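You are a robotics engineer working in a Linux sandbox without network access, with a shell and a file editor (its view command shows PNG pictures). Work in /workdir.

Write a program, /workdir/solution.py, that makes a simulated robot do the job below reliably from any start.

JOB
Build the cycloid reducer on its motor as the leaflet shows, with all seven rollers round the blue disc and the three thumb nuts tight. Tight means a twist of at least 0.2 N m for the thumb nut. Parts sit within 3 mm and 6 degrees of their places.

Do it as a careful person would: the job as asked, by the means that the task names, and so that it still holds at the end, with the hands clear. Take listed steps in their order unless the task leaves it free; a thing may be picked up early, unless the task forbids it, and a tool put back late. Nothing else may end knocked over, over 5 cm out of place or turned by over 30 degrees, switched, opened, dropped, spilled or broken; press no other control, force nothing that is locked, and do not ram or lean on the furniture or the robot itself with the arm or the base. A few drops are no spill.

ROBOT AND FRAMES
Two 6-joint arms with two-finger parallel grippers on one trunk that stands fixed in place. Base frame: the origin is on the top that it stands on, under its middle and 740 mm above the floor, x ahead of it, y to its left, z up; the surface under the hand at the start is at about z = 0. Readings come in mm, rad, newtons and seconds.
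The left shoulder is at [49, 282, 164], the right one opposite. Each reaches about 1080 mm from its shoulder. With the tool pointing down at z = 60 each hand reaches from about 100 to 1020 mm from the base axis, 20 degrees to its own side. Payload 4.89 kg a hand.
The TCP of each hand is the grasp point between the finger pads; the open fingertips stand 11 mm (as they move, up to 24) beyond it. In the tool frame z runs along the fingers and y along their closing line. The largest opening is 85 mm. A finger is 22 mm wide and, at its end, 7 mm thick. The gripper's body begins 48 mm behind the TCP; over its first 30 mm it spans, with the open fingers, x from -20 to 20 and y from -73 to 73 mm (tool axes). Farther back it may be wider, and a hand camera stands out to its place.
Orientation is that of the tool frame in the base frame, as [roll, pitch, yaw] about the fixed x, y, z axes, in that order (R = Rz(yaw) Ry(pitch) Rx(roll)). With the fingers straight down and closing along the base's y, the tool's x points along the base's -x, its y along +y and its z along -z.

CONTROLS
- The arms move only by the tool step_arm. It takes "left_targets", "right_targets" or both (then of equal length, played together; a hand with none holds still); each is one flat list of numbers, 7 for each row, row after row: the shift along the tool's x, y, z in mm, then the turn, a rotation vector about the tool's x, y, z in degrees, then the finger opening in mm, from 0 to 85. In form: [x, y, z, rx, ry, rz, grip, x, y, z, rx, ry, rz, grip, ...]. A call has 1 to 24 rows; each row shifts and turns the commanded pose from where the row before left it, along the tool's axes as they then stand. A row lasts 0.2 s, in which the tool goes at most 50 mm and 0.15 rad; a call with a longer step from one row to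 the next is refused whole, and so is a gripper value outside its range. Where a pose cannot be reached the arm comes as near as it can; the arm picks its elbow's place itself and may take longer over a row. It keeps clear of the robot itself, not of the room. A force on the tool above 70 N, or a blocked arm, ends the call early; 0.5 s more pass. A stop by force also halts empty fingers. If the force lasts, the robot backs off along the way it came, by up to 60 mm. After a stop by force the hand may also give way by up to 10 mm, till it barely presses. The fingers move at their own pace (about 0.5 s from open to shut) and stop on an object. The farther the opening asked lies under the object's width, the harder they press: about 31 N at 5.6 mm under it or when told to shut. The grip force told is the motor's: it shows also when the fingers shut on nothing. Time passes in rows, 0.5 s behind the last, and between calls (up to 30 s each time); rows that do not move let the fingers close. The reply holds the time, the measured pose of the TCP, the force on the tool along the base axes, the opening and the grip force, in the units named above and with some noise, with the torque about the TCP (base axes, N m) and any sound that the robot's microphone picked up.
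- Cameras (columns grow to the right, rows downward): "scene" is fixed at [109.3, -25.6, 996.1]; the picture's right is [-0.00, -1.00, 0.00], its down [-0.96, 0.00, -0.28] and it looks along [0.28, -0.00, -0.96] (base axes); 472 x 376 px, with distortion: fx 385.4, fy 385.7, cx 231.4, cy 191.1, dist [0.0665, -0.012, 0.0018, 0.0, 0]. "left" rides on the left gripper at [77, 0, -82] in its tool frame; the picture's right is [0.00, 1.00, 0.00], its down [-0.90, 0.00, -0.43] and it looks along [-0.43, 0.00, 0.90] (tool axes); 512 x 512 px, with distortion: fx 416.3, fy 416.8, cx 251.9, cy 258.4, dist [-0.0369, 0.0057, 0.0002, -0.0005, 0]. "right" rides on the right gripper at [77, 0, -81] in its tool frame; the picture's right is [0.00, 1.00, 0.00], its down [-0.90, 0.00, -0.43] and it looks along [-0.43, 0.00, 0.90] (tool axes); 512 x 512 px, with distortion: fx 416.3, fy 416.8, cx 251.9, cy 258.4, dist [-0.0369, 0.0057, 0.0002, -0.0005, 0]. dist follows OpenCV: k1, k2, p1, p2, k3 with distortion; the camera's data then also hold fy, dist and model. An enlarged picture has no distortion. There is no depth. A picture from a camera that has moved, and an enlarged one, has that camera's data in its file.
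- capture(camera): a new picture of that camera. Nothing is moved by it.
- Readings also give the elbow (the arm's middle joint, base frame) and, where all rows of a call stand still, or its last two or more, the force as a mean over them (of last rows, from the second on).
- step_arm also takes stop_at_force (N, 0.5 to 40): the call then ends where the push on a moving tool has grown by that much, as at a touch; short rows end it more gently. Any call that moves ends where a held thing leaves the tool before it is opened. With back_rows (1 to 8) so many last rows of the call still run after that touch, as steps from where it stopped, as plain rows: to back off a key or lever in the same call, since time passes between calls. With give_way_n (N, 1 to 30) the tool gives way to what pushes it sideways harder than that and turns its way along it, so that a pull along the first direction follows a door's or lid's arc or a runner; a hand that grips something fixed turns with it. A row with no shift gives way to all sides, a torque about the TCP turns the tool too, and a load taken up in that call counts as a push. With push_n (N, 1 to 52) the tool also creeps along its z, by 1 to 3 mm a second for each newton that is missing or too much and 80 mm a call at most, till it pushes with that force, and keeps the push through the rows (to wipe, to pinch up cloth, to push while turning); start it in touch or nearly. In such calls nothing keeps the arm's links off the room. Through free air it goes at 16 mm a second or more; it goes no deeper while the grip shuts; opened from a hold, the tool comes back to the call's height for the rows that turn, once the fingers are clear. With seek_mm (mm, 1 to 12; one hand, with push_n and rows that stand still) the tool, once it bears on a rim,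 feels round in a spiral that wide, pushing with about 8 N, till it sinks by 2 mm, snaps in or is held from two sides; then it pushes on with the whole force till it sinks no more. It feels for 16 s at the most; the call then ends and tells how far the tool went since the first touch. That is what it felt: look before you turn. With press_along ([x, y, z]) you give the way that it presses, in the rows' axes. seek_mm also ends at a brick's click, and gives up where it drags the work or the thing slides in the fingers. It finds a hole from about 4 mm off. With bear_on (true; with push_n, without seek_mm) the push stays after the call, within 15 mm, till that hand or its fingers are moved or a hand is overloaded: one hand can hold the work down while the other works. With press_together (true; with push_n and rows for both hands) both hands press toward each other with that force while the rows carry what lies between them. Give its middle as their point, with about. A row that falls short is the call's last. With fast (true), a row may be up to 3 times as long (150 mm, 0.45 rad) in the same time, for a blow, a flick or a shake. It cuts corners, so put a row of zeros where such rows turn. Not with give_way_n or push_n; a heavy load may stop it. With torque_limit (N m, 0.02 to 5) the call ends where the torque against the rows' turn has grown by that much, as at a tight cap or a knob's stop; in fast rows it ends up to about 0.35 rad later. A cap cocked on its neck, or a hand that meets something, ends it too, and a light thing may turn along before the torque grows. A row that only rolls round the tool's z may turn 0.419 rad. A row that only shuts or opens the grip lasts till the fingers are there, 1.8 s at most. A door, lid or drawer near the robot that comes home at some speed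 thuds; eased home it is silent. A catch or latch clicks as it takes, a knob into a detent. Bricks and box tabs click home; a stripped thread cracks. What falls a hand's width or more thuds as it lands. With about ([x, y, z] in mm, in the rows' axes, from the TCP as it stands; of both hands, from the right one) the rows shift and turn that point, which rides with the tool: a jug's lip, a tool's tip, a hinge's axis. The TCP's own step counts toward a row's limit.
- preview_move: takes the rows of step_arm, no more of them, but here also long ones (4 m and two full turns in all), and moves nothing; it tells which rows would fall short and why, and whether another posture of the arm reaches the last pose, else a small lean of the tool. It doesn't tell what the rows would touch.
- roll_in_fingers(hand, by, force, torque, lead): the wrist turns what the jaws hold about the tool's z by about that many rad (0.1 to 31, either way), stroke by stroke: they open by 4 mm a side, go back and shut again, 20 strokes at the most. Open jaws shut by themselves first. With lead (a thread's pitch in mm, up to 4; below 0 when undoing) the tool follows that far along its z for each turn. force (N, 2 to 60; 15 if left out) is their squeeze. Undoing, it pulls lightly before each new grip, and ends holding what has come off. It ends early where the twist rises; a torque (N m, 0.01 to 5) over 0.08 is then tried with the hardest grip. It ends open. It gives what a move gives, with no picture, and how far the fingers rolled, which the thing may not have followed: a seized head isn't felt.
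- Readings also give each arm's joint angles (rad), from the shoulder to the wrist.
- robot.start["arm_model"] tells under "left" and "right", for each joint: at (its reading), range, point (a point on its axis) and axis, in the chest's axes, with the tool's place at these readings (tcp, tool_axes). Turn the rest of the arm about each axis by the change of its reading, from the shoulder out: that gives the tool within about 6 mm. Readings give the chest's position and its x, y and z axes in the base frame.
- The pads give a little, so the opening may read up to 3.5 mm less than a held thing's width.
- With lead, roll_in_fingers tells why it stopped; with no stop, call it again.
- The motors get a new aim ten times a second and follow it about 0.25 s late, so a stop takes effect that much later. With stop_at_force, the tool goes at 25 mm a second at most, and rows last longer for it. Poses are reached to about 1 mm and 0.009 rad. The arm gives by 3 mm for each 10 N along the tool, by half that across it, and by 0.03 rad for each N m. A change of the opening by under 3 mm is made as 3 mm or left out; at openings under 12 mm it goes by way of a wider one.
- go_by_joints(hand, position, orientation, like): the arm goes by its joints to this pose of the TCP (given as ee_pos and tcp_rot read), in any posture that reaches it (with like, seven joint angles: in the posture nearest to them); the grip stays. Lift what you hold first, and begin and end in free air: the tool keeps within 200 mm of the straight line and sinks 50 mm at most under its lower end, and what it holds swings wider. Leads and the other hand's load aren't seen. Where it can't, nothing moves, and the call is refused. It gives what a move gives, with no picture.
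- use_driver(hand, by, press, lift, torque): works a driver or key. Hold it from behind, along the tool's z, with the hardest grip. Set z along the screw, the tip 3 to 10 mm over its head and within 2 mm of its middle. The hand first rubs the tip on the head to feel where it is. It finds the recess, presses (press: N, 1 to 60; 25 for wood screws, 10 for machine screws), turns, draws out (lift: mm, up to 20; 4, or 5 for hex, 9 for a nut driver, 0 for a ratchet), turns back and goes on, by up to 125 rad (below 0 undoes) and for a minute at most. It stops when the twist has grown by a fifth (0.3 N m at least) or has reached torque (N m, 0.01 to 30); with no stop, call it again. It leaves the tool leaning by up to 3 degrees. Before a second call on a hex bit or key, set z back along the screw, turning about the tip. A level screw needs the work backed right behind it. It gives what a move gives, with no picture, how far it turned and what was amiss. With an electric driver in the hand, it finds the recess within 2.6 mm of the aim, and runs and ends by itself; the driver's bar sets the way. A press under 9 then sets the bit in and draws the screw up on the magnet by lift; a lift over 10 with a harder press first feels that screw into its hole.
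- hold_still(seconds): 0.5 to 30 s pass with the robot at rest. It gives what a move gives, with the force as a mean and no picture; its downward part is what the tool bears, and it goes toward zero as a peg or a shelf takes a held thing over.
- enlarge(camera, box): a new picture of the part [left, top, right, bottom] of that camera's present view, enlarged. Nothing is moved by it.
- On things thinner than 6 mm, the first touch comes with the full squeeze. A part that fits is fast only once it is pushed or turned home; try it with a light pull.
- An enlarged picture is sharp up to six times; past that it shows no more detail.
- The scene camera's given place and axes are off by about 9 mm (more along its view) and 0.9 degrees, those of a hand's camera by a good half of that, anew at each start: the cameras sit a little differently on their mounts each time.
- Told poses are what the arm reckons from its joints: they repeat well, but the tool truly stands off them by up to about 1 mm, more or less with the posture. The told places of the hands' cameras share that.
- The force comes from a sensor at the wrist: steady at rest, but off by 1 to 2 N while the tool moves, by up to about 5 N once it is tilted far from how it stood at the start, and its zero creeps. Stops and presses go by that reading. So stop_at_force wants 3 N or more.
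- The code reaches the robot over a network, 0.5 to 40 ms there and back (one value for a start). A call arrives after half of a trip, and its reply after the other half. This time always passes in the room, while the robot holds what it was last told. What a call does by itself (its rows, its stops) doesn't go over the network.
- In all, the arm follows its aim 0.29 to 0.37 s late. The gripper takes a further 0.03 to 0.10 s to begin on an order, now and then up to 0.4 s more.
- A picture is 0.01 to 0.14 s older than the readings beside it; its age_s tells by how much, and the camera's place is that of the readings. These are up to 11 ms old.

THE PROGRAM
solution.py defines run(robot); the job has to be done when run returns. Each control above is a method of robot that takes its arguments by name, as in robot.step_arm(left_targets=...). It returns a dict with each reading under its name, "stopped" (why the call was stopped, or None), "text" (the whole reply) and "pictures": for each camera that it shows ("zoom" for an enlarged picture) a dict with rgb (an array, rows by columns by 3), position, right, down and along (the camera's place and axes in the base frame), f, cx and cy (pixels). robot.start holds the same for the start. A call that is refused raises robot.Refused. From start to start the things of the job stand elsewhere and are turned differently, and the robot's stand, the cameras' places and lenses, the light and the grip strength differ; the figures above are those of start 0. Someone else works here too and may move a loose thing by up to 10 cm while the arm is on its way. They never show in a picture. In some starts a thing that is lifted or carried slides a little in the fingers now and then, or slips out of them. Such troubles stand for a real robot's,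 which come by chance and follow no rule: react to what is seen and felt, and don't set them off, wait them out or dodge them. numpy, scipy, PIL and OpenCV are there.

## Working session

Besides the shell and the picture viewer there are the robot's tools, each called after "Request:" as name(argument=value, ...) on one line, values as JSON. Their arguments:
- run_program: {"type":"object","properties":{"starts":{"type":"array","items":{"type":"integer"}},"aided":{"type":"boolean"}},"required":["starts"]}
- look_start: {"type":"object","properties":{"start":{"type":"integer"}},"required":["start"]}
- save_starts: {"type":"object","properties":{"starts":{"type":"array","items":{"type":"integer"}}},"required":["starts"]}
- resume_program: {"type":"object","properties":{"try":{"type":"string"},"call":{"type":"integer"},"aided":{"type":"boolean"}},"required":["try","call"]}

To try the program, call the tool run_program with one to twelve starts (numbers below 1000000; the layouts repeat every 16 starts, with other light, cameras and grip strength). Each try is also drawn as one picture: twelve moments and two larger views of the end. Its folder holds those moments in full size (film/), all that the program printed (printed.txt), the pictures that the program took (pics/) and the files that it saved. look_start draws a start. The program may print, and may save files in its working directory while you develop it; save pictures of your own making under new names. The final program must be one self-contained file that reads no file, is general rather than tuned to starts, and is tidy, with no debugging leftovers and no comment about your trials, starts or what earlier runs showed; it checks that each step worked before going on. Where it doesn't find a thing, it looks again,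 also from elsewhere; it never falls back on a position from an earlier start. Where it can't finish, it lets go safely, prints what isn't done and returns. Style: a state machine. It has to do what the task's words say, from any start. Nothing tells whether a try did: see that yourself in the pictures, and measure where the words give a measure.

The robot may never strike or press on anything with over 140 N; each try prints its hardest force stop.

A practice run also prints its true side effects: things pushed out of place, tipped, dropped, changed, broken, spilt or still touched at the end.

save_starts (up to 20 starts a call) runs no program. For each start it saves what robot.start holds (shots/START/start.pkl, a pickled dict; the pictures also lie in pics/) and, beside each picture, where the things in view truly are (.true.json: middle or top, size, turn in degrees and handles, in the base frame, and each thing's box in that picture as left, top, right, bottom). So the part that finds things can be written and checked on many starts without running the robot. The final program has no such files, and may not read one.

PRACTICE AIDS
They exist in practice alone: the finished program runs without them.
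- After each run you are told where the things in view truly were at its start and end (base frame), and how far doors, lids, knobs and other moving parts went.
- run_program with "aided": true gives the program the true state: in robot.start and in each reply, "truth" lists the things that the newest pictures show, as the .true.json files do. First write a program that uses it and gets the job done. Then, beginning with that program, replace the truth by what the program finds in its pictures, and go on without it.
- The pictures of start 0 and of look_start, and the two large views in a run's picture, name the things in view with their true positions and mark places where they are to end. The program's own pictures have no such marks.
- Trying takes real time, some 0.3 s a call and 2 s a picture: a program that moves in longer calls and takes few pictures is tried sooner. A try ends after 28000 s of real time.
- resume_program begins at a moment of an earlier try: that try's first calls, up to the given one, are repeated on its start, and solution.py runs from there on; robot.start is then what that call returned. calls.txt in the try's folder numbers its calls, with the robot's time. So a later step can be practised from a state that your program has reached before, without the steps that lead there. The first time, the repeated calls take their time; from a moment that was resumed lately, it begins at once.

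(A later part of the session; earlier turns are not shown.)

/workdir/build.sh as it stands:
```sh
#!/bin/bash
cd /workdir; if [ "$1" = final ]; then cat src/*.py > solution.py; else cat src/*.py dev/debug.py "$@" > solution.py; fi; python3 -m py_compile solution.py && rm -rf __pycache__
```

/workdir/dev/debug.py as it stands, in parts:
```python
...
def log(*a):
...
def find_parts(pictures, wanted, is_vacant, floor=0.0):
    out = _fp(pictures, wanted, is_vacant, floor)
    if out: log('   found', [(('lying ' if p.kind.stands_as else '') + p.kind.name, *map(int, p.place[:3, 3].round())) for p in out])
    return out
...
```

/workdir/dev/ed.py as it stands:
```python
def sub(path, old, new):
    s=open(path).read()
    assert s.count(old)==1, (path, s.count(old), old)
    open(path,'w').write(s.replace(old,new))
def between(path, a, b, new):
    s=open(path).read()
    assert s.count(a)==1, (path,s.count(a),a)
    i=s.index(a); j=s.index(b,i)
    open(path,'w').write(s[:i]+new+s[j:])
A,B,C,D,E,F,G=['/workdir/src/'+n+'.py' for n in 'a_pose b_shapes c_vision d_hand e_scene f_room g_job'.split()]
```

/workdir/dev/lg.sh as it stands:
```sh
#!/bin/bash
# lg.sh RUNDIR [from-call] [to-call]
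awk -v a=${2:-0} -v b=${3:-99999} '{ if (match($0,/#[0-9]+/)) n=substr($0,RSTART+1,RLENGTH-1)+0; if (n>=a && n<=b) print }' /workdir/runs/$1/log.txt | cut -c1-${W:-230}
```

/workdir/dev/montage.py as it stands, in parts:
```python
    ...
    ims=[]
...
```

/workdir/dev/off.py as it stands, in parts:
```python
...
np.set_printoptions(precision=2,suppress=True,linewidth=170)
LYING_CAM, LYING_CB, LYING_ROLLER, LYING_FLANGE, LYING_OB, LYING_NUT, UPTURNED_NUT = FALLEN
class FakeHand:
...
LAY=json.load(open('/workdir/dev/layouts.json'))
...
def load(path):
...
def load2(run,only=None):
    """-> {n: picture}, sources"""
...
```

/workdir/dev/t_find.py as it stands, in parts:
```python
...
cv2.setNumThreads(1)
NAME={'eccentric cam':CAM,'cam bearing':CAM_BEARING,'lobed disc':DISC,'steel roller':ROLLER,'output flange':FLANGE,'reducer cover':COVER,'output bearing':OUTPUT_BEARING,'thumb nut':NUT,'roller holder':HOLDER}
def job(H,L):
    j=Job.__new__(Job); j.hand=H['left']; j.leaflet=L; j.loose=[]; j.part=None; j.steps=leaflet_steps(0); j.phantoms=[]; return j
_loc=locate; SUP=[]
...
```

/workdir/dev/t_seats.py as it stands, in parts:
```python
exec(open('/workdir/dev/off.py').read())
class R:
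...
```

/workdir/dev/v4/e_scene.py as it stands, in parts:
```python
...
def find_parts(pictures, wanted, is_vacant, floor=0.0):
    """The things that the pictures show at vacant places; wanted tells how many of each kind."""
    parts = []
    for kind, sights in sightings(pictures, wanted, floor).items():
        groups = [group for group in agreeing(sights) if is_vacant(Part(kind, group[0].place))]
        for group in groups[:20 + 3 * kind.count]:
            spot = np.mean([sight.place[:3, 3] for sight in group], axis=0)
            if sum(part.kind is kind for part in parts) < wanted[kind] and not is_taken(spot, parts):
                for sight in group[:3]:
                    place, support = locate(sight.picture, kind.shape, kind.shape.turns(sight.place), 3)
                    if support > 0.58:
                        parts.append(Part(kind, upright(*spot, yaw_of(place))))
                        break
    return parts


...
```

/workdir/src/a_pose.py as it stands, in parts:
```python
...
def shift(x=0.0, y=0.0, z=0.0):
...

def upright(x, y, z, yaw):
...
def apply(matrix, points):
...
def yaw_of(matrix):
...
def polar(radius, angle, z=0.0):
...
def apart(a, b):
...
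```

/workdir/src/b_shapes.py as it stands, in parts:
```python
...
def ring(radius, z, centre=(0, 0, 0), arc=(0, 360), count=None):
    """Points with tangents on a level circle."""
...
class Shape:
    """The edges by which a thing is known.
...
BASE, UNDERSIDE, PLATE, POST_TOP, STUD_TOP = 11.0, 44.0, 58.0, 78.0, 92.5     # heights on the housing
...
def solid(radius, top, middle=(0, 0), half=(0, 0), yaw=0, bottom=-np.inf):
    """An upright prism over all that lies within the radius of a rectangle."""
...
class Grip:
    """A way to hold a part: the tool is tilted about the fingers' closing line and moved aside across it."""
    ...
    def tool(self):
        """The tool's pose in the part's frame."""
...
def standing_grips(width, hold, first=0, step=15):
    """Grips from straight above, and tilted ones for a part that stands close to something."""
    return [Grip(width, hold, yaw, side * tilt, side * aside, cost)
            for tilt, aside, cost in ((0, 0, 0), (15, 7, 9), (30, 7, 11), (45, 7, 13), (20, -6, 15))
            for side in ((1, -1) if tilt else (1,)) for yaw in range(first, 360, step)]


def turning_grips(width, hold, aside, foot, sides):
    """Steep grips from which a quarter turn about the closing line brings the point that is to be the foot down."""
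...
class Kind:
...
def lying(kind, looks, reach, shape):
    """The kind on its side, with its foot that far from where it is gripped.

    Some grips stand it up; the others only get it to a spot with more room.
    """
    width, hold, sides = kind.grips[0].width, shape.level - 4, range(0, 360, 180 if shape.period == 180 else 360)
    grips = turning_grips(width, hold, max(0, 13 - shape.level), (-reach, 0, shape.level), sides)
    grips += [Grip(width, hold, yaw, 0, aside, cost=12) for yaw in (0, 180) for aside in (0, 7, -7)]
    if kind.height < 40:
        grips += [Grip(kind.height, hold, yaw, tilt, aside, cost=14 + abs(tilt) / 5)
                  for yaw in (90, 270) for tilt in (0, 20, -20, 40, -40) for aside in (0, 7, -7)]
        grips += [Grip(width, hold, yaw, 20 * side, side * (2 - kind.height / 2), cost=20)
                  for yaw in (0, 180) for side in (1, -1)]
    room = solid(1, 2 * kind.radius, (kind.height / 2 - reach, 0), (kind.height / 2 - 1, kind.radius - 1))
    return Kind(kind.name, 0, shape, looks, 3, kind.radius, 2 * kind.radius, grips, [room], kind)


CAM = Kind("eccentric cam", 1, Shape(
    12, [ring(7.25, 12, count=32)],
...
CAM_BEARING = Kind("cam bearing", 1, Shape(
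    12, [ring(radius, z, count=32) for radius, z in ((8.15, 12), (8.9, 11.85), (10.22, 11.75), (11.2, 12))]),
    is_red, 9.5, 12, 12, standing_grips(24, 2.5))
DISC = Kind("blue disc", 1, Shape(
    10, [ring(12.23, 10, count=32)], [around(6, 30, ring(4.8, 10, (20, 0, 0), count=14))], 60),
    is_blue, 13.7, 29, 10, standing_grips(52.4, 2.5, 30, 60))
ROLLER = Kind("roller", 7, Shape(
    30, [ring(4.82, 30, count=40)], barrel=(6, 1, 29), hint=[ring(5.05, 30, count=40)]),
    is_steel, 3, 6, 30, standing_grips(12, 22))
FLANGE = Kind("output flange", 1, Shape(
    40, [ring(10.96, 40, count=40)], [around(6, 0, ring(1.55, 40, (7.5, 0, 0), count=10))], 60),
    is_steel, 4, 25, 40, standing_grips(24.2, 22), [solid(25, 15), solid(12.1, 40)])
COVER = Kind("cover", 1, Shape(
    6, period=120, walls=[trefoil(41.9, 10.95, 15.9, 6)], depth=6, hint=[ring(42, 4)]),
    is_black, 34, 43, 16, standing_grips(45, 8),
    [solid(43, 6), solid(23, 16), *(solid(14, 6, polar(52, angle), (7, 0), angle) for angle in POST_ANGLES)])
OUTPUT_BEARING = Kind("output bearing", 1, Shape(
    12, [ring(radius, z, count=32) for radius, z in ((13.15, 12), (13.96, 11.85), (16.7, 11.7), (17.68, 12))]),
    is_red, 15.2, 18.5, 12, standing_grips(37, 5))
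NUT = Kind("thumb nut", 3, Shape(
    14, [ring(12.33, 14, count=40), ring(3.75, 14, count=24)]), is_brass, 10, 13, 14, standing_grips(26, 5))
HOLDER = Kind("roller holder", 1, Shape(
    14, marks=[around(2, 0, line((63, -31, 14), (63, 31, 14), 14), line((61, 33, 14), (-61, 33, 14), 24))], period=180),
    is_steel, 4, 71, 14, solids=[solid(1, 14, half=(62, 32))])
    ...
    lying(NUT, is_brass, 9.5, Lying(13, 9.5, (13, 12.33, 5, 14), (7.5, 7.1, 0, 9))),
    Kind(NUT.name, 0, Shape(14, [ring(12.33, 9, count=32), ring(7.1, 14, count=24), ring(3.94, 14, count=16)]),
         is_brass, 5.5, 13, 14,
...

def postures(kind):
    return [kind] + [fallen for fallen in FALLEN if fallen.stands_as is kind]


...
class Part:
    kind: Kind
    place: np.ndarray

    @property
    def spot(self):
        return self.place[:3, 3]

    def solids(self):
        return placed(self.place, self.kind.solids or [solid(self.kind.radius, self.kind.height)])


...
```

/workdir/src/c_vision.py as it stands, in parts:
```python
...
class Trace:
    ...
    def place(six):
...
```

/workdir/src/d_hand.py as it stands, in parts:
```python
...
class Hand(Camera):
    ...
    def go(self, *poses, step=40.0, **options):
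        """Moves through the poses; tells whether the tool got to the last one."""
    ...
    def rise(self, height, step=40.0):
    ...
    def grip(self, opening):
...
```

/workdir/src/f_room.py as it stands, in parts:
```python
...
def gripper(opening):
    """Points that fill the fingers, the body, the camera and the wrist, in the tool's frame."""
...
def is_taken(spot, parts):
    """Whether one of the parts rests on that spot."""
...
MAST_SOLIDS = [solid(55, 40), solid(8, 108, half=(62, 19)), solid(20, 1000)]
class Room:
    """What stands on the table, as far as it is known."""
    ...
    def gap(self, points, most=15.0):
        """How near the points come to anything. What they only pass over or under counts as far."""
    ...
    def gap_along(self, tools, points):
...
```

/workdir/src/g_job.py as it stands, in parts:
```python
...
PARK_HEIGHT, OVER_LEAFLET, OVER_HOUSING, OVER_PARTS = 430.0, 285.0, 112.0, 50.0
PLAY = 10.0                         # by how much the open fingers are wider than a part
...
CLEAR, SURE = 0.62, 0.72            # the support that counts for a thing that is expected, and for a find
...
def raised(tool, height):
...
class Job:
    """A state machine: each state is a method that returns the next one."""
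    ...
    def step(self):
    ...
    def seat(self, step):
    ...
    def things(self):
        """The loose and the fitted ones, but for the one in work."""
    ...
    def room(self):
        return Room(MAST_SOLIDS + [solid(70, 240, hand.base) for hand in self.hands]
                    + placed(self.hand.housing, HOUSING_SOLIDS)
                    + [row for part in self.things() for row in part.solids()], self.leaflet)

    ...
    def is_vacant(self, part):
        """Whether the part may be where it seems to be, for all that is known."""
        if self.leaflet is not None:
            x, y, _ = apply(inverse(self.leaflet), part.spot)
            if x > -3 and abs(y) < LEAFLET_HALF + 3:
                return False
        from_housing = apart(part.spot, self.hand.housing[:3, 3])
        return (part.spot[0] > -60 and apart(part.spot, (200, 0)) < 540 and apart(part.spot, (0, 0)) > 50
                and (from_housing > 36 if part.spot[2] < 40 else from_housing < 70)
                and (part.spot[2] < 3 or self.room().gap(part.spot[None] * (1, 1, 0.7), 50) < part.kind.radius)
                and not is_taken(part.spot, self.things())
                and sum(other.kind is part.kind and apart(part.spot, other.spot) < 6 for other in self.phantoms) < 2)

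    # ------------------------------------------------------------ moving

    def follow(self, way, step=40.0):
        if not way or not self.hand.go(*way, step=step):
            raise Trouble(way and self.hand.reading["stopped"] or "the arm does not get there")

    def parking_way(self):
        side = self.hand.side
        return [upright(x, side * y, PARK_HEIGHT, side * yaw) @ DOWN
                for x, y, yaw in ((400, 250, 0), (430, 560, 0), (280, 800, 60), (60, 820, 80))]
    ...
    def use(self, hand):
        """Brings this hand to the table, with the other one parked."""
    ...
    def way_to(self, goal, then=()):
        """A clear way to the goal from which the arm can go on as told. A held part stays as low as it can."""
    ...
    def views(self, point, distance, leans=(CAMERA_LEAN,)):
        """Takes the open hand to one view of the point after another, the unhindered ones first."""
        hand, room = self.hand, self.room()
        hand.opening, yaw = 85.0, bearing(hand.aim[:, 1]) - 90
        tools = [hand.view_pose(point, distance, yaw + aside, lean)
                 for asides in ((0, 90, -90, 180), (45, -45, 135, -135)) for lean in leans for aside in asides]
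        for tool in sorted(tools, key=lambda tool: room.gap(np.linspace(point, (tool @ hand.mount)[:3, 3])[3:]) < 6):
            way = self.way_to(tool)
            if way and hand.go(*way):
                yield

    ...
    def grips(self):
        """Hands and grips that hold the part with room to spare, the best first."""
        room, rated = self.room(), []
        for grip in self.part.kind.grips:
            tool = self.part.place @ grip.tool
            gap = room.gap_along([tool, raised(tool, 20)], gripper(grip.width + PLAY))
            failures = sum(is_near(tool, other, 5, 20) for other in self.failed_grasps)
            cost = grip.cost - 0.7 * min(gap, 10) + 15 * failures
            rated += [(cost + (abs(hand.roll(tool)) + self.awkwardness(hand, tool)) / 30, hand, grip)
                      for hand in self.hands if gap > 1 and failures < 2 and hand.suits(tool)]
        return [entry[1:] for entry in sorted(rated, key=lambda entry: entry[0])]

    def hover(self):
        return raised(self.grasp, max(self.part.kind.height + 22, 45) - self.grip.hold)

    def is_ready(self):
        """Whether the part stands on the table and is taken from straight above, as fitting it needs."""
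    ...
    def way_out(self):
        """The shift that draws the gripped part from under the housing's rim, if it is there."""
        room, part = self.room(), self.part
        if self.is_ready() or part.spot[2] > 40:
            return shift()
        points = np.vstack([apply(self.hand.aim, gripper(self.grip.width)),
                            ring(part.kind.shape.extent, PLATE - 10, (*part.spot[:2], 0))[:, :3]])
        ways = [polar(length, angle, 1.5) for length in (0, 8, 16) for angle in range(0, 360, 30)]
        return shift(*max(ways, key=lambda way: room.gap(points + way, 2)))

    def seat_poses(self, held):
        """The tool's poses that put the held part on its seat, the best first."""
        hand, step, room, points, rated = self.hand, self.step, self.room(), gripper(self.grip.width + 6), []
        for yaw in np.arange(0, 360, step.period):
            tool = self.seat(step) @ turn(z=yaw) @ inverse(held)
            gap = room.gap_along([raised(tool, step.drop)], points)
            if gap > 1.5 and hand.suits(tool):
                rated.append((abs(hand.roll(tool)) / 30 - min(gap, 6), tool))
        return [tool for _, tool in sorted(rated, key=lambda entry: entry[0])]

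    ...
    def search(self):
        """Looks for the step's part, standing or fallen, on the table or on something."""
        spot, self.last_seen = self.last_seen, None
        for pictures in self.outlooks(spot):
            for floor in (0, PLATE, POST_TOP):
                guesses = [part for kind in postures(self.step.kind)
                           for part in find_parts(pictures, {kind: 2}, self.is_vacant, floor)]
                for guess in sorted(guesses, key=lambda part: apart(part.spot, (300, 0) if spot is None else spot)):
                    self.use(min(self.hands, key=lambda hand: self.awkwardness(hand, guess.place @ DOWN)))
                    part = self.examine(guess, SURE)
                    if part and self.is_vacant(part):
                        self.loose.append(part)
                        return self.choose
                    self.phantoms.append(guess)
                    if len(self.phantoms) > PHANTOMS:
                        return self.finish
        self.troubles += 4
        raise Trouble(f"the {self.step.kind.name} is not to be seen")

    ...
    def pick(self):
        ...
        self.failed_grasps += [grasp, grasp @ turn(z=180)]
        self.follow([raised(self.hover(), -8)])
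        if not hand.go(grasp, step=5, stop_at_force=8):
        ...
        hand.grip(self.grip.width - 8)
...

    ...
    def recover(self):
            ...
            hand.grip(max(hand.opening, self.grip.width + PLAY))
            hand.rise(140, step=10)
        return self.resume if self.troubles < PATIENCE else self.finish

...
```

View /workdir/dev/m1.png

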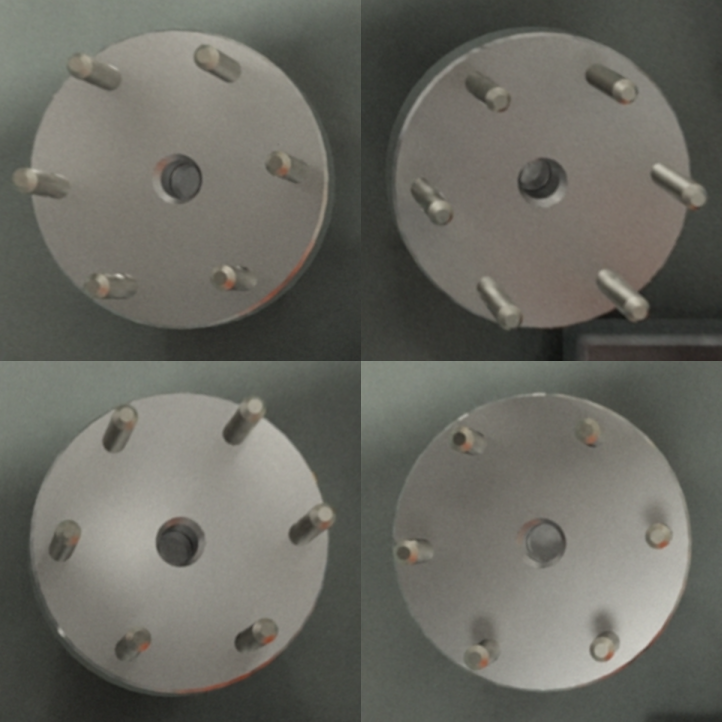

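```bash
cd /workdir && cat > /tmp/e.py <<'E'
exec(open('/workdir/dev/ed.py').read())
sub(B,'''    return [Grip(width, hold, yaw, side * tilt, side * aside, cost)
            for tilt, aside, cost in ((0, 0, 0), (15, 7, 9), (30, 7, 11), (45, 7, 13), (20, -6, 15))
            for side in ((1, -1) if tilt else (1,)) for yaw in range(first, 360, step)]''',
'''    ways = (0, 0, 0), (15, 7, 9), (30, 7, 11), (45, 7, 13), (20, -6, 15), (60, 7 if hold < 15 else -5, 17)
    return [Grip(width, hold, yaw, side * tilt, side * aside, cost) for tilt, aside, cost in ways
            for side in ((1, -1) if tilt else (1,)) for yaw in range(first, 360, step)]''')
sub(B,'''        grips += [Grip(width, hold, yaw, 20 * side, side * (2 - kind.height / 2), cost=20)
                  for yaw in (0, 180) for side in (1, -1)]
''','''        grips += [Grip(width, hold, yaw, side * tilt, side * aside, cost=20) for yaw in (0, 180) for side in (1, -1)
                  for tilt, aside in ((20, 2 - kind.height / 2), (60, 7), (60, 7 - kind.height / 2))]
''')
sub(B,'''CAM = Kind("eccentric cam"''','''def upturned(kind, looks, swatch, shape, hold, aside, rim):
    """The kind on its head. It is gripped by its widest drum, which lies at the height of the rim, and laid down."""
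    width, sides = 2 * kind.radius, range(0, 360, 30)
    grips = turning_grips(width, hold, aside, (-kind.radius, 0, rim), sides)
    grips += [Grip(width, hold, yaw, cost=12) for yaw in sides]
    return Kind(kind.name, 0, shape, looks, swatch, kind.radius, kind.height, grips, stands_as=kind)


CAM = Kind("eccentric cam"''')
between(B,'''    Kind(NUT.name, 0, Shape(14''','''

def postures''','''    upturned(FLANGE, is_grey, 10, Shape(30, [ring(24.75, 30), ring(4, 30, count=16)]), 19, 0, 27.5),
    upturned(NUT, is_brass, 5.5, Shape(
        14, [ring(12.33, 9, count=32), ring(7.1, 14, count=24), ring(3.94, 14, count=16)]), 2, 9, 4.5))
''')
sub(B,'''    kind: Kind
    place: np.ndarray
''','''    kind: Kind
    place: np.ndarray
    support: float = 1.0    # the share of its edges that a picture bore out
''')
sub(E,'parts.append(Part(kind, upright(*spot, yaw_of(place))))','parts.append(Part(kind, upright(*spot, yaw_of(place)), support))')
sub(G,'''        return Room(MAST_SOLIDS + [solid(70, 240, hand.base) for hand in self.hands]
''','''        return Room(MAST_SOLIDS + [solid(*size, hand.base) for hand in self.hands for size in ((70, 240), (80, 15))]
''')
between(G,'''        from_housing = apart(''','''
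    # ------------------------------------------------------------ moving''','''        spot, room = part.spot, self.room()
        if spot[2] > 40:
            is_free = apart(spot, self.hand.housing[:3, 3]) < 70 and not is_taken(spot, self.things())
        else:
            is_free = spot[0] > -60 and apart(spot, (200, 0)) < 540 and room.gap(spot[None] + (0, 0, 5)) > 2
        is_borne = spot[2] < 3 or room.gap(spot[None] * (1, 1, 0.7), 50) < part.kind.radius
        false_finds = sum(other.kind is part.kind and np.linalg.norm(spot - other.spot) < 6 for other in self.phantoms)
        return is_free and is_borne and false_finds < 2
''')
sub(G,'''            way = self.way_to(tool)
            if way and hand.go(*way):''','''            way = self.way_to(tool, [raised(tool, max(0, OVER_LEAFLET + 30 - tool[2, 3]))])
            if way and hand.go(*way):''')
sub(G,'room.gap_along([tool, raised(tool, 20)], gripper(grip.width + PLAY))','room.gap_along([tool @ shift(z=-back) for back in (0, 20, 40)], gripper(grip.width + PLAY))')
sub(G,'return raised(self.grasp, max(self.part.kind.height + 22, 45) - self.grip.hold)','return self.grasp @ shift(z=self.grip.hold - max(self.part.kind.height + 22, 45))')
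sub(G,'self.follow([raised(self.hover(), -8)])','self.follow([self.hover() @ shift(z=8)])')
between(G,'''        """The shift that draws''','''
    def seat_poses''','''        """The shift that draws the gripped part from under the housing's plate, if it is there."""
        room, part = self.room(), self.part
        if self.is_ready() or part.spot[2] > 40:
            return shift()
        points = np.vstack([apply(self.hand.aim, gripper(self.grip.width)),
                            ring(part.kind.shape.extent, 10, part.spot)[:, :3]])

        def clearance(way):
            return sum(room.gap(points + stage, 2) for stage in (way / 2, *(way + (0, 0, z) for z in (0, 14, 28, 42))))

        return shift(*max((polar(length, angle, 1.5) for length in (0, 8, 16, 28) for angle in range(0, 360, 30)),
                          key=clearance))
''')
sub(G,'''            hand.rise(140, step=10)
''','''            hand.go(hand.aim @ shift(z=-30), step=10)
            hand.rise(140, step=10)
''')
for f in ('dev/off.py','dev/debug.py'):
    sub('/workdir/'+f,'LYING_NUT, UPTURNED_NUT =','LYING_NUT, UPTURNED_FLANGE, UPTURNED_NUT =')
E
python3 /tmp/e.py && ./build.sh && sed -n 1,12p dev/t_seats.py && python3 dev/t_plan.py; ls runs | tr '\n' ' ' | tail -c 900
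```

```text
exec(open('/workdir/dev/off.py').read())
class R:
    start=pickle.load(open('/workdir/shots/7/start.pkl','rb')); Refused=KeyError
    def preview_move(s,**k): return {'text':''}
j=Job(R())
for h in j.hands: h.housing=upright(300,-75,0,20)
j.steps=leaflet_steps(40)
for st in j.steps:
    j.grip=st.kind.grips[0]; room=j.room(); pts=gripper(j.grip.width+6)
    g=[room.gap_along([raised(j.seat(st)@turn(z=y)@j.grip.tool,st.drop)],pts) for y in np.arange(0,180 if st.period==15 else 360,st.period)]
    print(st.kind.name,np.round(g,1)); st.done=True
thumb nut 71 True 0.35339808464050293
55 0 [0.  0.  1.5]
[(array([ 435., -225.,    0.]), 0), (array([ 460., -225.,    0.]), 0), (array([ 410., -225.,    0.]), 0)] 0.10450887680053711
True 0.012597799301147461
cam bearing 10 True 1.7511975765228271
20 -6 [16.   0.   1.5]
[(array([ 335., -225.,   -0.]), -45), (array([ 310., -225.,   -0.]), -45), (array([ 360., -225.,   -0.]), -45)] 0.10563540458679199
True 0.012748241424560547
roller 333 True 1.7388513088226318
0 0 [0. 0. 0.]
[(array([ 235., -225.,    0.]), 0), (array([ 210., -250.,    0.]), 0), (array([ 260., -225.,    0.]), 0)] 0.10862398147583008
True 0.009134292602539062
output flange 12 True 0.05770373344421387
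55 0.40000000000000036 [0.  0.  1.5]
[(array([ 385., -225.,    0.]), 0), (array([ 410., -250.,    0.]), 0), (array([ 410., -225.,    0.]), 0)] 0.10907435417175293
True 0.012361764907836914
 013_start0 013_start1 013_start2 013_start3 013_start4 013_start5 013_start6 013_start7 014_start10 014_start11 014_start12 014_start13 014_start14 014_start15 014_start8 014_start9 015_start13 016_start13 017_start1 017_start2 017_start3 017_start4 018_start1 018_start5 018_start7 019_start16 019_start17 019_start18 019_start19 019_start20 019_start21 019_start22 019_start23 019_start24 019_start25 019_start26 019_start30 020_start16 020_start17 020_start18 020_start22 020_start24 020_start26 020_start27 020_start28 020_start29 020_start30 020_start31 020_start4 021_start1000 021_start1001 021_start1002 021_start1003 021_start2000 021_start2001 021_start2002 021_start2003 021_start2004 021_start2005 021_start2006 021_start2007 022_start1004 022_start1005 022_start2008 022_start2009 022_start2010 022_start2011 022_start2012 022_start2013 022_start2014 022_start22 022_start26 022_start4 
```

```bash
cd /workdir && cat > dev/t_search.py <<'E'
exec(open('/workdir/dev/off.py').read())
cv2.setNumThreads(1)
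NAME={'eccentric cam':CAM,'cam bearing':CAM_BEARING,'lobed disc':DISC,'steel roller':ROLLER,'output flange':FLANGE,'reducer cover':COVER,'output bearing':OUTPUT_BEARING,'thumb nut':NUT,'roller holder':HOLDER}
class R:
    start=pickle.load(open('/workdir/shots/7/start.pkl','rb')); Refused=KeyError
import itertools
for a in sys.argv[1:]:
    L=open(f'/workdir/runs/{a}/log.txt').read().split('\n'); want=[]; last=0
    for i,l in enumerate(L):
        m=re.search(r'#(\d+)|pic (\d+)',l)
        if m: last=int(m[1] or m[2])
        if l.startswith('SEARCH'): want.append(last)
    seen=set()
    for w in want:
        P,H=load2(a,set(range(w,w+14))|set(range(1,8)))
        lf=None
        pics=[p for n,p in P.items() if n>w and p.tag=='search']
        if len(pics)<5: continue
        pics=[p for p in pics if p.tool is pics[0].tool or (p.tool==pics[0].tool).all()][:5]
        if len(pics)<5 or pics[0].source.name=='scene': continue
        j=Job(R()); k=pics[0].log['step']; j.hand.housing=pics[0].log['housing']; kind=j.steps[k].kind
        for s in j.steps[:k]: s.done=True
        T=pics[0].log['truth']; start=LAY[str(int(a.split('start')[1])%16)]
        cand=[t for t in T if NAME.get(t['name']) is kind and min(apart(t['centre'],s['centre']) for s in start if s['name']==t['name'])>4 and not any(apart(t['centre'],j.seat(s)[:3,3])<4 and s.kind is kind for s in j.steps[:k])]
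        key=(k,str([t['centre'] for t in cand]))
        if key in seen: continue
        seen.add(key)
        j.loose=[Part(NAME[t['name']],upright(*t['centre'][:2],0,t['yaw'])) for t in T if t['name'] in NAME and t not in cand and t['centre'][2]<25]
        t0=time.time()
        G=[p for f in (0,BASE,PLATE,POST_TOP) for kk in postures(kind) for p in find_parts(pics,{kk:2},j.is_vacant,f)]
        G.sort(key=lambda p:-p.support)
        print(a,w,kind.name,[(t['centre'],t['tilt']) for t in cand],'%.0fs'%(time.time()-t0))
        print('     ',' '.join('%s%s%d:%.2f'%('*' if any(apart(t['centre'],p.spot)<18 for t in cand) else '','SLU'[postures(kind).index(p.kind)],p.spot[2],p.support) for p in G),flush=True)
E
(python3 dev/t_search.py 022_start2008 022_start2009 022_start2010 022_start2011 022_start4 > /tmp/o1 2>&1 & python3 dev/t_search.py 022_start2012 022_start2013 022_start2014 022_start22 022_start26 > /tmp/o2 2>&1; wait); cat /tmp/o1 /tmp/o2
```

```text
Still running in the background as job /tmp/bash_jobs.1000/527b33c899c2 (pid 7471).
```

```bash
sleep 120; cat /tmp/o1 /tmp/o2
```

```text
022_start2008 94 eccentric cam [([224.0, -47.0, 6.0], 0)] 16s
      *S0:0.90 L11:0.70 *L0:0.61
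022_start2008 158 cam bearing [([261.0, -55.0, 6.0], 0)] 21s
      *S0:0.78 L78:0.66 L0:0.62 L0:0.61 L58:0.61 L11:0.60 L58:0.59 L78:0.59 L11:0.59 S0:0.58
022_start2008 219 blue disc [([334.0, -51.0, 5.0], 0)] 2s
      *S0:1.00
022_start2008 274 roller [] 24s
      L0:0.74 L78:0.70 S0:0.66 L11:0.62 L78:0.61 L0:0.61 S11:0.59 L11:0.59
022_start2008 385 roller [([150.0, 4.0, 6.0], 90)] 24s
      S58:0.92 S78:0.87 S58:0.85 L78:0.79 *L0:0.78 L58:0.69 S78:0.68 L11:0.65 L11:0.64 L78:0.64 L0:0.63 L58:0.62 S11:0.61
022_start2008 434 roller [([211.0, -75.0, 6.0], 90)] 20s
      S78:0.86 *L0:0.82 L11:0.76 *S0:0.75 S11:0.71 S78:0.68 L78:0.68 S58:0.67 L58:0.67 L78:0.61 L11:0.61 S11:0.60 L0:0.59
022_start2008 474 roller [([233.0, -100.0, 15.0], 0)] 19s
      L0:0.77 S11:0.77 *S0:0.70 L11:0.66 S11:0.63 S58:0.61 L11:0.60
022_start2008 562 roller [([309.0, 132.0, 6.0], 90)] 21s
      S78:1.00 S78:1.00 *L0:0.84 S11:0.73 L78:0.68 S58:0.67 S58:0.67 L58:0.65 L11:0.65 S0:0.61 S11:0.61 S0:0.60 L78:0.60 L0:0.59 L11:0.58
022_start2008 627 roller [([299.0, 209.0, 6.0], 90)] 22s
      S57:0.86 L78:0.79 *L0:0.78 S57:0.78 L0:0.75 S78:0.73 S78:0.72 L11:0.67 *S0:0.66 L11:0.63 L78:0.63 S11:0.60 L58:0.60 L57:0.58
022_start2008 660 roller [([334.0, 202.0, 6.0], 90)] 22s
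      S58:0.86 S58:0.74 *L0:0.71 L0:0.71 *S0:0.70 *S0:0.68 S78:0.67 L58:0.65 L78:0.64 S78:0.62 L78:0.60 L11:0.59 L11:0.58 L58:0.58
022_start2008 700 roller [([210.0, -101.0, 15.0], 0)] 21s
      *S0:0.99 L0:0.94 S11:0.77 L0:0.63 L11:0.61 L11:0.58
022_start2008 749 output flange [([303.0, -60.0, 20.0], 0)] 81s
      *S0:0.95 L0:0.66 L0:0.63 L78:0.61 L58:0.60 L11:0.59 L11:0.59 *U0:0.59
022_start2008 812 cover [([360.0, 145.0, 13.0], 9)] 2s
      *S0:0.82 *S11:0.66
022_start2008 883 output bearing [([225.0, -56.0, 6.0], 0)] 25s
      *S0:0.82 L0:0.73 L78:0.71 L11:0.66 L58:0.65 L78:0.65 L11:0.65 L58:0.63 *L0:0.60
022_start2008 934 thumb nut [([336.0, 138.0, 7.0], 0), ([439.0, -50.0, 7.0], 0)] 37s
      *S0:1.00 *S0:0.87 L0:0.65 *L0:0.61
022_start2009 108 eccentric cam [([283.0, -99.0, 17.0], 0)] 18s
      L11:0.77 L0:0.64 L78:0.62 L11:0.59 S0:0.59
022_start2010 142 eccentric cam [] 13s
      L0:0.61
022_start2010 236 eccentric cam [([285.0, -94.0, 6.0], 0)] 17s
      *S0:0.98 L78:0.72 *L0:0.70 L11:0.68 L78:0.63 L0:0.62 L11:0.58
022_start2010 309 cam bearing [([431.0, -101.0, 6.0], 0)] 21s
      *S0:0.91 L0:0.74 L11:0.71 S0:0.65 L78:0.64 L11:0.61 L0:0.60
022_start2010 365 blue disc [([205.0, -225.0, 5.0], 180)] 1s
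      
022_start2010 418 roller [] 24s
      L0:0.86 S0:0.75 L78:0.70 L0:0.69 S0:0.69 L11:0.67 L11:0.64 L78:0.60
022_start2010 445 roller [([108.0, 60.0, 6.0], 90)] 25s
      *L0:0.87 L78:0.69 L11:0.69 L11:0.67 L58:0.66 L0:0.64 L78:0.62
022_start2010 554 roller [([237.0, -201.0, 15.0], 0)] 22s
      L11:0.81 *S0:0.75 L78:0.68 L78:0.65 L0:0.61 S11:0.61 L11:0.58
022_start2010 603 roller [([265.0, 20.0, 73.0], 0)] 26s
      S78:1.00 *S78:0.97 *S58:0.92 S58:0.90 L0:0.75 L78:0.66 L58:0.60 S11:0.60 L78:0.60 L0:0.60 L11:0.59 L11:0.58
022_start2010 757 roller [([236.0, 15.0, 26.0], 0)] 26s
      *S11:0.85 S11:0.84 L78:0.78 L11:0.73 S58:0.70 S78:0.69 *L11:0.68 *L78:0.67 L0:0.66 L58:0.66 L58:0.63 S78:0.62 L0:0.60 S58:0.60
022_start2010 879 roller [([236.0, 15.0, 26.0], 0)] 26s
      *S11:0.99 S78:0.75 L11:0.70 S11:0.66 L78:0.66 L58:0.66 L0:0.66 S58:0.65 *L11:0.65 S78:0.63 L0:0.63 L78:0.62 S58:0.61
022_start2011 99 eccentric cam [([157.0, -203.0, 6.0], 0)] 17s
      *S0:1.00 *L0:0.70 L11:0.62 L11:0.61 L78:0.59
022_start2011 135 eccentric cam [([257.0, -86.0, 6.0], 0)] 18s
      *S0:0.97 L0:0.78 S0:0.69 L78:0.67 L11:0.67 *L0:0.61
022_start2011 218 cam bearing [([411.0, -113.0, 6.0], 180)] 20s
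      L11:0.77 *S0:0.72 S11:0.68 L0:0.66 L78:0.64 L58:0.64 L78:0.60 L58:0.60 *L0:0.60 L11:0.58
022_start2011 280 blue disc [([225.0, -13.0, 5.0], 0)] 1s
      *S0:1.00
022_start2011 330 roller [([272.0, 1.0, 26.0], 0)] 23s
      *S11:0.83 L0:0.77 L0:0.75 L78:0.69 S78:0.63 L11:0.61 L78:0.60 L11:0.60
022_start2011 391 roller [([381.0, -215.0, 6.0], 90), ([272.0, 1.0, 26.0], 0)] 23s
      S78:0.87 S58:0.85 L0:0.78 *L0:0.76 S0:0.69 L11:0.69 L78:0.65 S11:0.62 L11:0.60 L78:0.58
022_start2012 99 eccentric cam [([293.0, 129.0, 6.0], 0)] 15s
      *S0:0.98 L11:0.71 S0:0.68 *L0:0.66 L0:0.66 L78:0.62
022_start2012 128 eccentric cam [([333.0, 12.0, 17.0], 0)] 18s
      L11:0.73 L0:0.66 S0:0.65 S11:0.64 L78:0.63 S0:0.63 L0:0.63 S78:0.60 L11:0.60
022_start2013 108 eccentric cam [([323.0, 35.0, 17.0], 0)] 17s
      *S11:0.95 S11:0.76 L0:0.69 S0:0.67 *L11:0.66 S0:0.65 L78:0.65 L0:0.63 L78:0.63 L11:0.61
022_start2013 177 cam bearing [([343.0, 4.0, 6.0], 0)] 19s
      *S0:0.78 L58:0.66 L58:0.63 L78:0.62 L0:0.62 L78:0.62 L11:0.62 L11:0.60 L0:0.60
022_start2013 247 blue disc [([337.0, 28.0, 16.0], 0)] 2s
      *S11:1.00
022_start2013 483 output flange [([213.0, -17.0, 20.0], 180)] 69s
      *U0:0.98 L0:0.66 L78:0.60 L78:0.60 U78:0.60 L11:0.59 L11:0.59 L58:0.58
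022_start2014 107 eccentric cam [([257.0, -54.0, 6.0], 0)] 14s
      *S0:0.96 L0:0.73 L11:0.70 L78:0.64 *L0:0.63
022_start2014 200 cam bearing [([169.0, -57.0, 6.0], 0)] 18s
      L10:0.84 *S0:0.82 L58:0.67 L0:0.67 L10:0.65 L0:0.64 L78:0.63 L78:0.60 L58:0.60
022_start2014 250 blue disc [([232.0, -21.0, 11.0], 12)] 2s
      *S0:0.67 S78:0.59 *S11:0.58
022_start2014 399 roller [([383.0, 49.0, 6.0], 90)] 24s
      *L0:0.99 L58:0.92 L11:0.67 *S0:0.64 L78:0.62 L11:0.62 S11:0.61 S78:0.61 L78:0.61 S11:0.60 L0:0.60 L58:0.59 S78:0.59
022_start2014 473 roller [([410.0, 25.0, 15.0], 180)] 23s
      L0:0.82 L0:0.82 S0:0.71 *S0:0.66 L11:0.65 L11:0.60
022_start2014 501 roller [([409.0, 25.0, 15.0], 180)] 22s
      *S0:0.73 S58:0.69 S0:0.68 L11:0.67 L78:0.65 L0:0.64 L11:0.63 L0:0.62 L78:0.59
022_start2014 549 roller [([194.0, 72.0, 74.0], 90)] 23s
      S58:1.00 S78:0.97 S78:0.85 *L78:0.79 L11:0.73 L11:0.68 S58:0.67 *L78:0.64 L0:0.64 S11:0.63 L0:0.62 L58:0.60
022_start22 404 cover [([339.0, 160.0, 8.0], 0)] 1s
      *S0:1.00
022_start22 473 thumb nut [([432.0, -154.0, 7.0], 180)] 38s
      *S0:0.79 *U0:0.78 S11:0.70 L0:0.58 L0:0.58
022_start22 511 thumb nut [([399.0, -214.0, 7.0], 0)] 39s
      S11:1.00 *S0:1.00 L0:0.65 L78:0.62
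022_start26 151 blue disc [([231.0, -276.0, 5.0], 0)] 1s
      *S0:1.00
```

```bash
cd /workdir && cat > /tmp/e.py <<'E'
exec(open('/workdir/dev/ed.py').read())
between(G,'''            for floor in (0, PLATE, POST_TOP):''','''                    self.use(min(''','''            for floor, least in ((0, 0), (BASE, SURE), (PLATE, SURE), (POST_TOP, SURE)):
                guesses = [part for kind in postures(self.step.kind)
                           for part in find_parts(pictures, {kind: 2}, self.is_vacant, floor) if part.support > least]
                for guess in sorted(guesses, key=lambda part: -part.support):
''')
sub('/workdir/dev/t_find.py','''j=Job.__new__(Job); j.hand=H['left'];''','''j=Job.__new__(Job); j.hand=H['left']; j.hands=[H['left'],H['right']]; H['left'].base=np.array((60,420)); H['right'].base=np.array((60,-420));''')
sub('/workdir/dev/debug.py','''*map(int, p.place[:3, 3].round()))''','''*map(int, p.place[:3, 3].round()), round(p.support, 2))''')
E
python3 /tmp/e.py; ./build.sh; W=150 dev/lg.sh 022_start2010 360 385; python3 - <<'E'
import pickle
s=pickle.load(open('/workdir/shots/7/start.pkl','rb')); print(s['arm_model']['left']['point'][0])
E
pgrep -f t_search
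```

```text
   #361 t446/866 l   w52.8 F[ 0.5 -0.5 -0.6] at [ 158. -208.   75.]  
   #362 t449/872 l   w64.7 F[ 0.4 -0.3  0.4] rel [-0.   -0.04 38.8 ] tilt [-0.24  0.23] yaw -0.1  
   #363 t451/873 l hold_still seco=1 w64.7 F[ 0.3 -0.3  0.4] rel [ 0.   -0.14 38.9 ] tilt [-0.24  0.23] yaw -0.1  
DROPPED blue disc at 29
  TROUBLE dropped
RECOVER 2 blue disc 
   #364 t452/874 l   w64.7 F[ 0.3 -0.4  0.4] at [276. -25. 121.]  
   #365 t453/875 l   w64.7 F[ 0.2 -0.6 -0.3] at [277. -26. 140.]  
CHOOSE 2 blue disc 
SEARCH 2 blue disc 
   #367 t455/877 l   w84.8 F[ 0.4 -0.2 -1.3] at [278. -21. 237.]  
   #374 t460/886 l   w84.8 F[ 1.3  0.2 -0.1] at [270. -24. 237.]  
   found [('blue disc', 206, -224, 0)]
   #381 t463/895 l   w84.8 F[ 0.5 -0.3  0.3] at [ 202. -222.  110.]  
   pic 382 DISC: moved [-1.35 -0.27 -0.32] tilt [0.13 0.23] yaw -0.0 support 1.00
   #384 t468/902 l   w84.8 F[ 0.4 -0.5  0.3] at [ 208. -220.  110.]  
   pic 385 DISC: moved [-1.32 -0.46 -0.35] tilt [-0.2  -0.03] yaw -0.0 support 1.00
   triangulated [382, 385] at [ 205.09 -225.23   -0.24] lean 0.1 yaw 39.4 support 1.00
CHOOSE 2 blue disc 
APPROACH 2 blue disc left [52.4, 2.5, 270.0, 0.0, 0.0, 0.0]
[60.0, 420.0, 0.0]
7475
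```

```bash
cd /workdir && pkill -f t_search; for s in 2009 2010 2011 2012 2013; do echo == $s; grep -A4 "DROPPED" runs/022_start$s/log.txt | tail -5 | cut -c1-120; grep "^SEARCH" runs/022_start$s/log.txt | tail -1; done; head -3 runs/022_start2013/calls.txt; sed -n '478,484p' runs/022_start2013/calls.txt | cut -c1-150; ls shots | tr '\n' ' '; ls runs/022_start2013
```

```text
== 2009
DROPPED eccentric cam at 19
  TROUBLE dropped
RECOVER 0 eccentric cam 
   #107 t142/340 r   w26.3 F[-0.4 -0.2 -0.2] at [278. -62. 139.]  
   #108 t143/342 r   w26.3 F[-0.4 -0.1 -0.4] at [278. -61. 140.]  
SEARCH 0 eccentric cam 
== 2010
DROPPED roller at 17
  TROUBLE dropped
RECOVER 8 roller 
   #757 t978/1900 l   w23.7 F[-0.1 -0.8  0.5] at [251. -43. 142.]  
CHOOSE 8 roller 
SEARCH 9 roller 
== 2011
DROPPED roller at 52
  TROUBLE dropped
RECOVER 9 roller 
   #841 t1135/2201 l   w23.6 F[ 1.1 -0.4 -0.2] at [294.  -0. 157.]  
CHOOSE 9 roller 
SEARCH 9 roller 
== 2012
DROPPED eccentric cam at 21
  TROUBLE dropped
RECOVER 0 eccentric cam 
   #127 t167/405 r   w26.7 F[-0.5  0.6 -0.2] at [345. -24. 138.]  
   #128 t168/406 r   w26.7 F[-0.4  0.5 -0.1] at [345. -24. 140.]  
SEARCH 0 eccentric cam 
== 2013
DROPPED output flange at 18
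  TROUBLE dropped
RECOVER 10 output flange 
   #483 t594/1137 l   w36.0 F[-0.4  0.4  0.6] at [288.  81. 141.]  head pan, tilt: [0.059, 1.148]
CHOOSE 10 output flange 
SEARCH 10 output flange 
1 1.5 s step_arm
2 3.4 s step_arm
3 8.4 s step_arm
478 586.2 s step_arm
479 586.2 s preview_move
480 588.3 s step_arm
481 591.6 s step_arm
482 593.1 s hold_still
483 594.3 s step_arm
484 594.3 s preview_move
0 1 10 11 12 13 14 15 2 3 4 5 6 7 8 9 calls.txt
film
film.png
log.txt
pics
pics.pkl
printed.txt
solution.py
```

Request:
save_starts(starts=[2009,2010,2011,2012,2013])

```text
shots/2009: start.pkl, pics/000_scene.true.json, pics/000_right.true.json, pics/000_left.true.json
shots/2010: start.pkl, pics/000_scene.true.json, pics/000_right.true.json, pics/000_left.true.json
shots/2011: start.pkl, pics/000_scene.true.json, pics/000_right.true.json, pics/000_left.true.json
shots/2012: start.pkl, pics/000_scene.true.json, pics/000_right.true.json, pics/000_left.true.json
shots/2013: start.pkl, pics/000_scene.true.json, pics/000_right.true.json, pics/000_left.true.json
```

```bash
cd /workdir && grep -c "head pan" runs/02[012]_*/log.txt | grep -v ":0"; grep -h "head pan" runs/02[012]_*/log.txt | cut -c1-200 | head -12; python3 - <<'E'
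import pickle
s=pickle.load(open('/workdir/shots/2013/start.pkl','rb')); print([k for k in s]); print(s['text'][-900:])
E
```

```text
runs/022_start2013/log.txt:425
   #1 t2/2 l   w85.3 F[-0.6  0.2 -0.3] at [622. -86. 269.]  head pan, tilt: [0.059, 1.148]
   #2 t3/4 r   w85.3 F[-0.1 -0.3 -0.3] at [622. -86. 430.]  head pan, tilt: [0.059, 1.148]
   #3 t8/9 r   w85.3 F[ 0.5  0.8 -0.6] at [ 318. -741.  430.]  head pan, tilt: [0.059, 1.148]
   #4 t11/13 r   w85.3 F[0.1 0.2 0.1] at [  60. -820.  430.]  head pan, tilt: [0.059, 1.148]
   #5 t13/15 l   w85.3 F[-0.9  0.5 -0.8] at [432. 329. 374.]  head pan, tilt: [0.059, 1.148]
   #11 t16/28 l   w85.3 F[-0.9 -0.3  0.6] at [135. 162. 373.]  head pan, tilt: [0.059, 1.148]
   #17 t20/42 l   w85.3 F[-0.4  0.3 -0.8] at [433.  39. 374.]  head pan, tilt: [0.059, 1.148]
   #23 t23/53 l   w85.3 F[ 0.  -0.1  0.3] at [241. 155. 238.]  head pan, tilt: [0.059, 1.148]
   #25 t25/57 l   w85.3 F[-0.3  0.4 -0.2] at [241.  -4. 238.]  head pan, tilt: [0.059, 1.148]
   #27 t29/63 l   w85.3 F[-0.7 -0.3  0. ] at [290.  82. 148.]  head pan, tilt: [0.059, 1.148]
   #29 t34/71 l   w85.3 F[-0.5  0.3 -0.1] at [291.  73. 148.]  head pan, tilt: [0.059, 1.148]
   #30 t36/74 l   w85.3 F[-0.4  0.3 -0.3] at [291.  71. 148.]  head pan, tilt: [0.059, 1.148]
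['stopped', 'text', 'time', 'left_ee_pos', 'left_tcp_rot', 'left_wrist_force', 'left_ft_torque', 'left_grip_width', 'left_finger_force', 'left_joint angles', 'left_elbow', 'right_ee_pos', 'right_tcp_rot', 'right_wrist_force', 'right_ft_torque', 'right_grip_width', 'right_finger_force', 'right_joint angles', 'right_elbow', 'chest position', 'chest axes', 'head pan, tilt', 'pictures', 'arm_model']
time: 0.0
left_ee_pos: [528.5, 494.6, 341.3]
left_tcp_rot: [3.141, 0.0, -3.141]
left_wrist_force: [0.0, 0.0, 0.0]
left_ft_torque: [0.0, 0.0, 0.0]
left_grip_width: 85.3
left_finger_force: 0.1
left_joint angles: [-0.443, -0.087, 0.0, 1.667, 1.581, 1.571, -0.443]
left_elbow: [30.0, 398.0, 587.1]
right_ee_pos: [622.0, -86.1, 269.3]
right_tcp_rot: [3.141, 0.0, 3.142]
right_wrist_force: [0.0, 0.0, 0.0]
right_ft_torque: [0.0, 0.0, 0.0]
right_grip_width: 85.3
right_finger_force: 0.1
right_joint angles: [0.33, 0.363, 0.0, 1.335, 1.698, 1.571, 0.33]
right_elbow: [201.2, -364.9, 560.9]
chest position: [0.0, 0.1, 164.0]
chest axes: [[1.0, 0.0, 0.0], [0.0, 1.0, 0.0], [0.0, 0.0, 1.0]]
head pan, tilt: [0.059, 1.148]
```

Request:
save_starts(starts=[3000,3001,3002,3003,3004,3005,3006,3007,3008,3009,3010,3011,3012,3013,3014,3015,3016,3017,3018,3019])

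```text
shots/3000: start.pkl, pics/000_scene.true.json, pics/000_right.true.json, pics/000_left.true.json
shots/3001: start.pkl, pics/000_scene.true.json, pics/000_right.true.json, pics/000_left.true.json
shots/3002: start.pkl, pics/000_scene.true.json, pics/000_right.true.json, pics/000_left.true.json
shots/3003: start.pkl, pics/000_scene.true.json, pics/000_right.true.json, pics/000_left.true.json
shots/3004: start.pkl, pics/000_scene.true.json, pics/000_right.true.json, pics/000_left.true.json
shots/3005: start.pkl, pics/000_scene.true.json, pics/000_right.true.json, pics/000_left.true.json
shots/3006: start.pkl, pics/000_scene.true.json, pics/000_right.true.json, pics/000_left.true.json
shots/3007: start.pkl, pics/000_scene.true.json, pics/000_right.true.json, pics/000_left.true.json
shots/3008: start.pkl, pics/000_scene.true.json, pics/000_right.true.json, pics/000_left.true.json
shots/3009: start.pkl, pics/000_scene.true.json, pics/000_right.true.json, pics/000_left.true.json
shots/3010: start.pkl, pics/000_scene.true.json, pics/000_right.true.json, pics/000_left.true.json
shots/3011: start.pkl, pics/000_scene.true.json, pics/000_right.true.json, pics/000_left.true.json
shots/3012: start.pkl, pics/000_scene.true.json, pics/000_right.true.json, pics/000_left.true.json
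shots/3013: start.pkl, pics/000_scene.true.json, pics/000_right.true.json, pics/000_left.true.json
shots/3014: start.pkl, pics/000_scene.true.json, pics/000_right.true.json, pics/000_left.true.json
shots/3015: start.pkl, pics/000_scene.true.json, pics/000_right.true.json, pics/000_left.true.json
shots/3016: start.pkl, pics/000_scene.true.json, pics/000_right.true.json, pics/000_left.true.json
shots/3017: start.pkl, pics/000_scene.true.json, pics/000_right.true.json, pics/000_left.true.json
shots/3018: start.pkl, pics/000_scene.true.json, pics/000_right.true.json, pics/000_left.true.json
shots/3019: start.pkl, pics/000_scene.true.json, pics/000_right.true.json, pics/000_left.true.json
```

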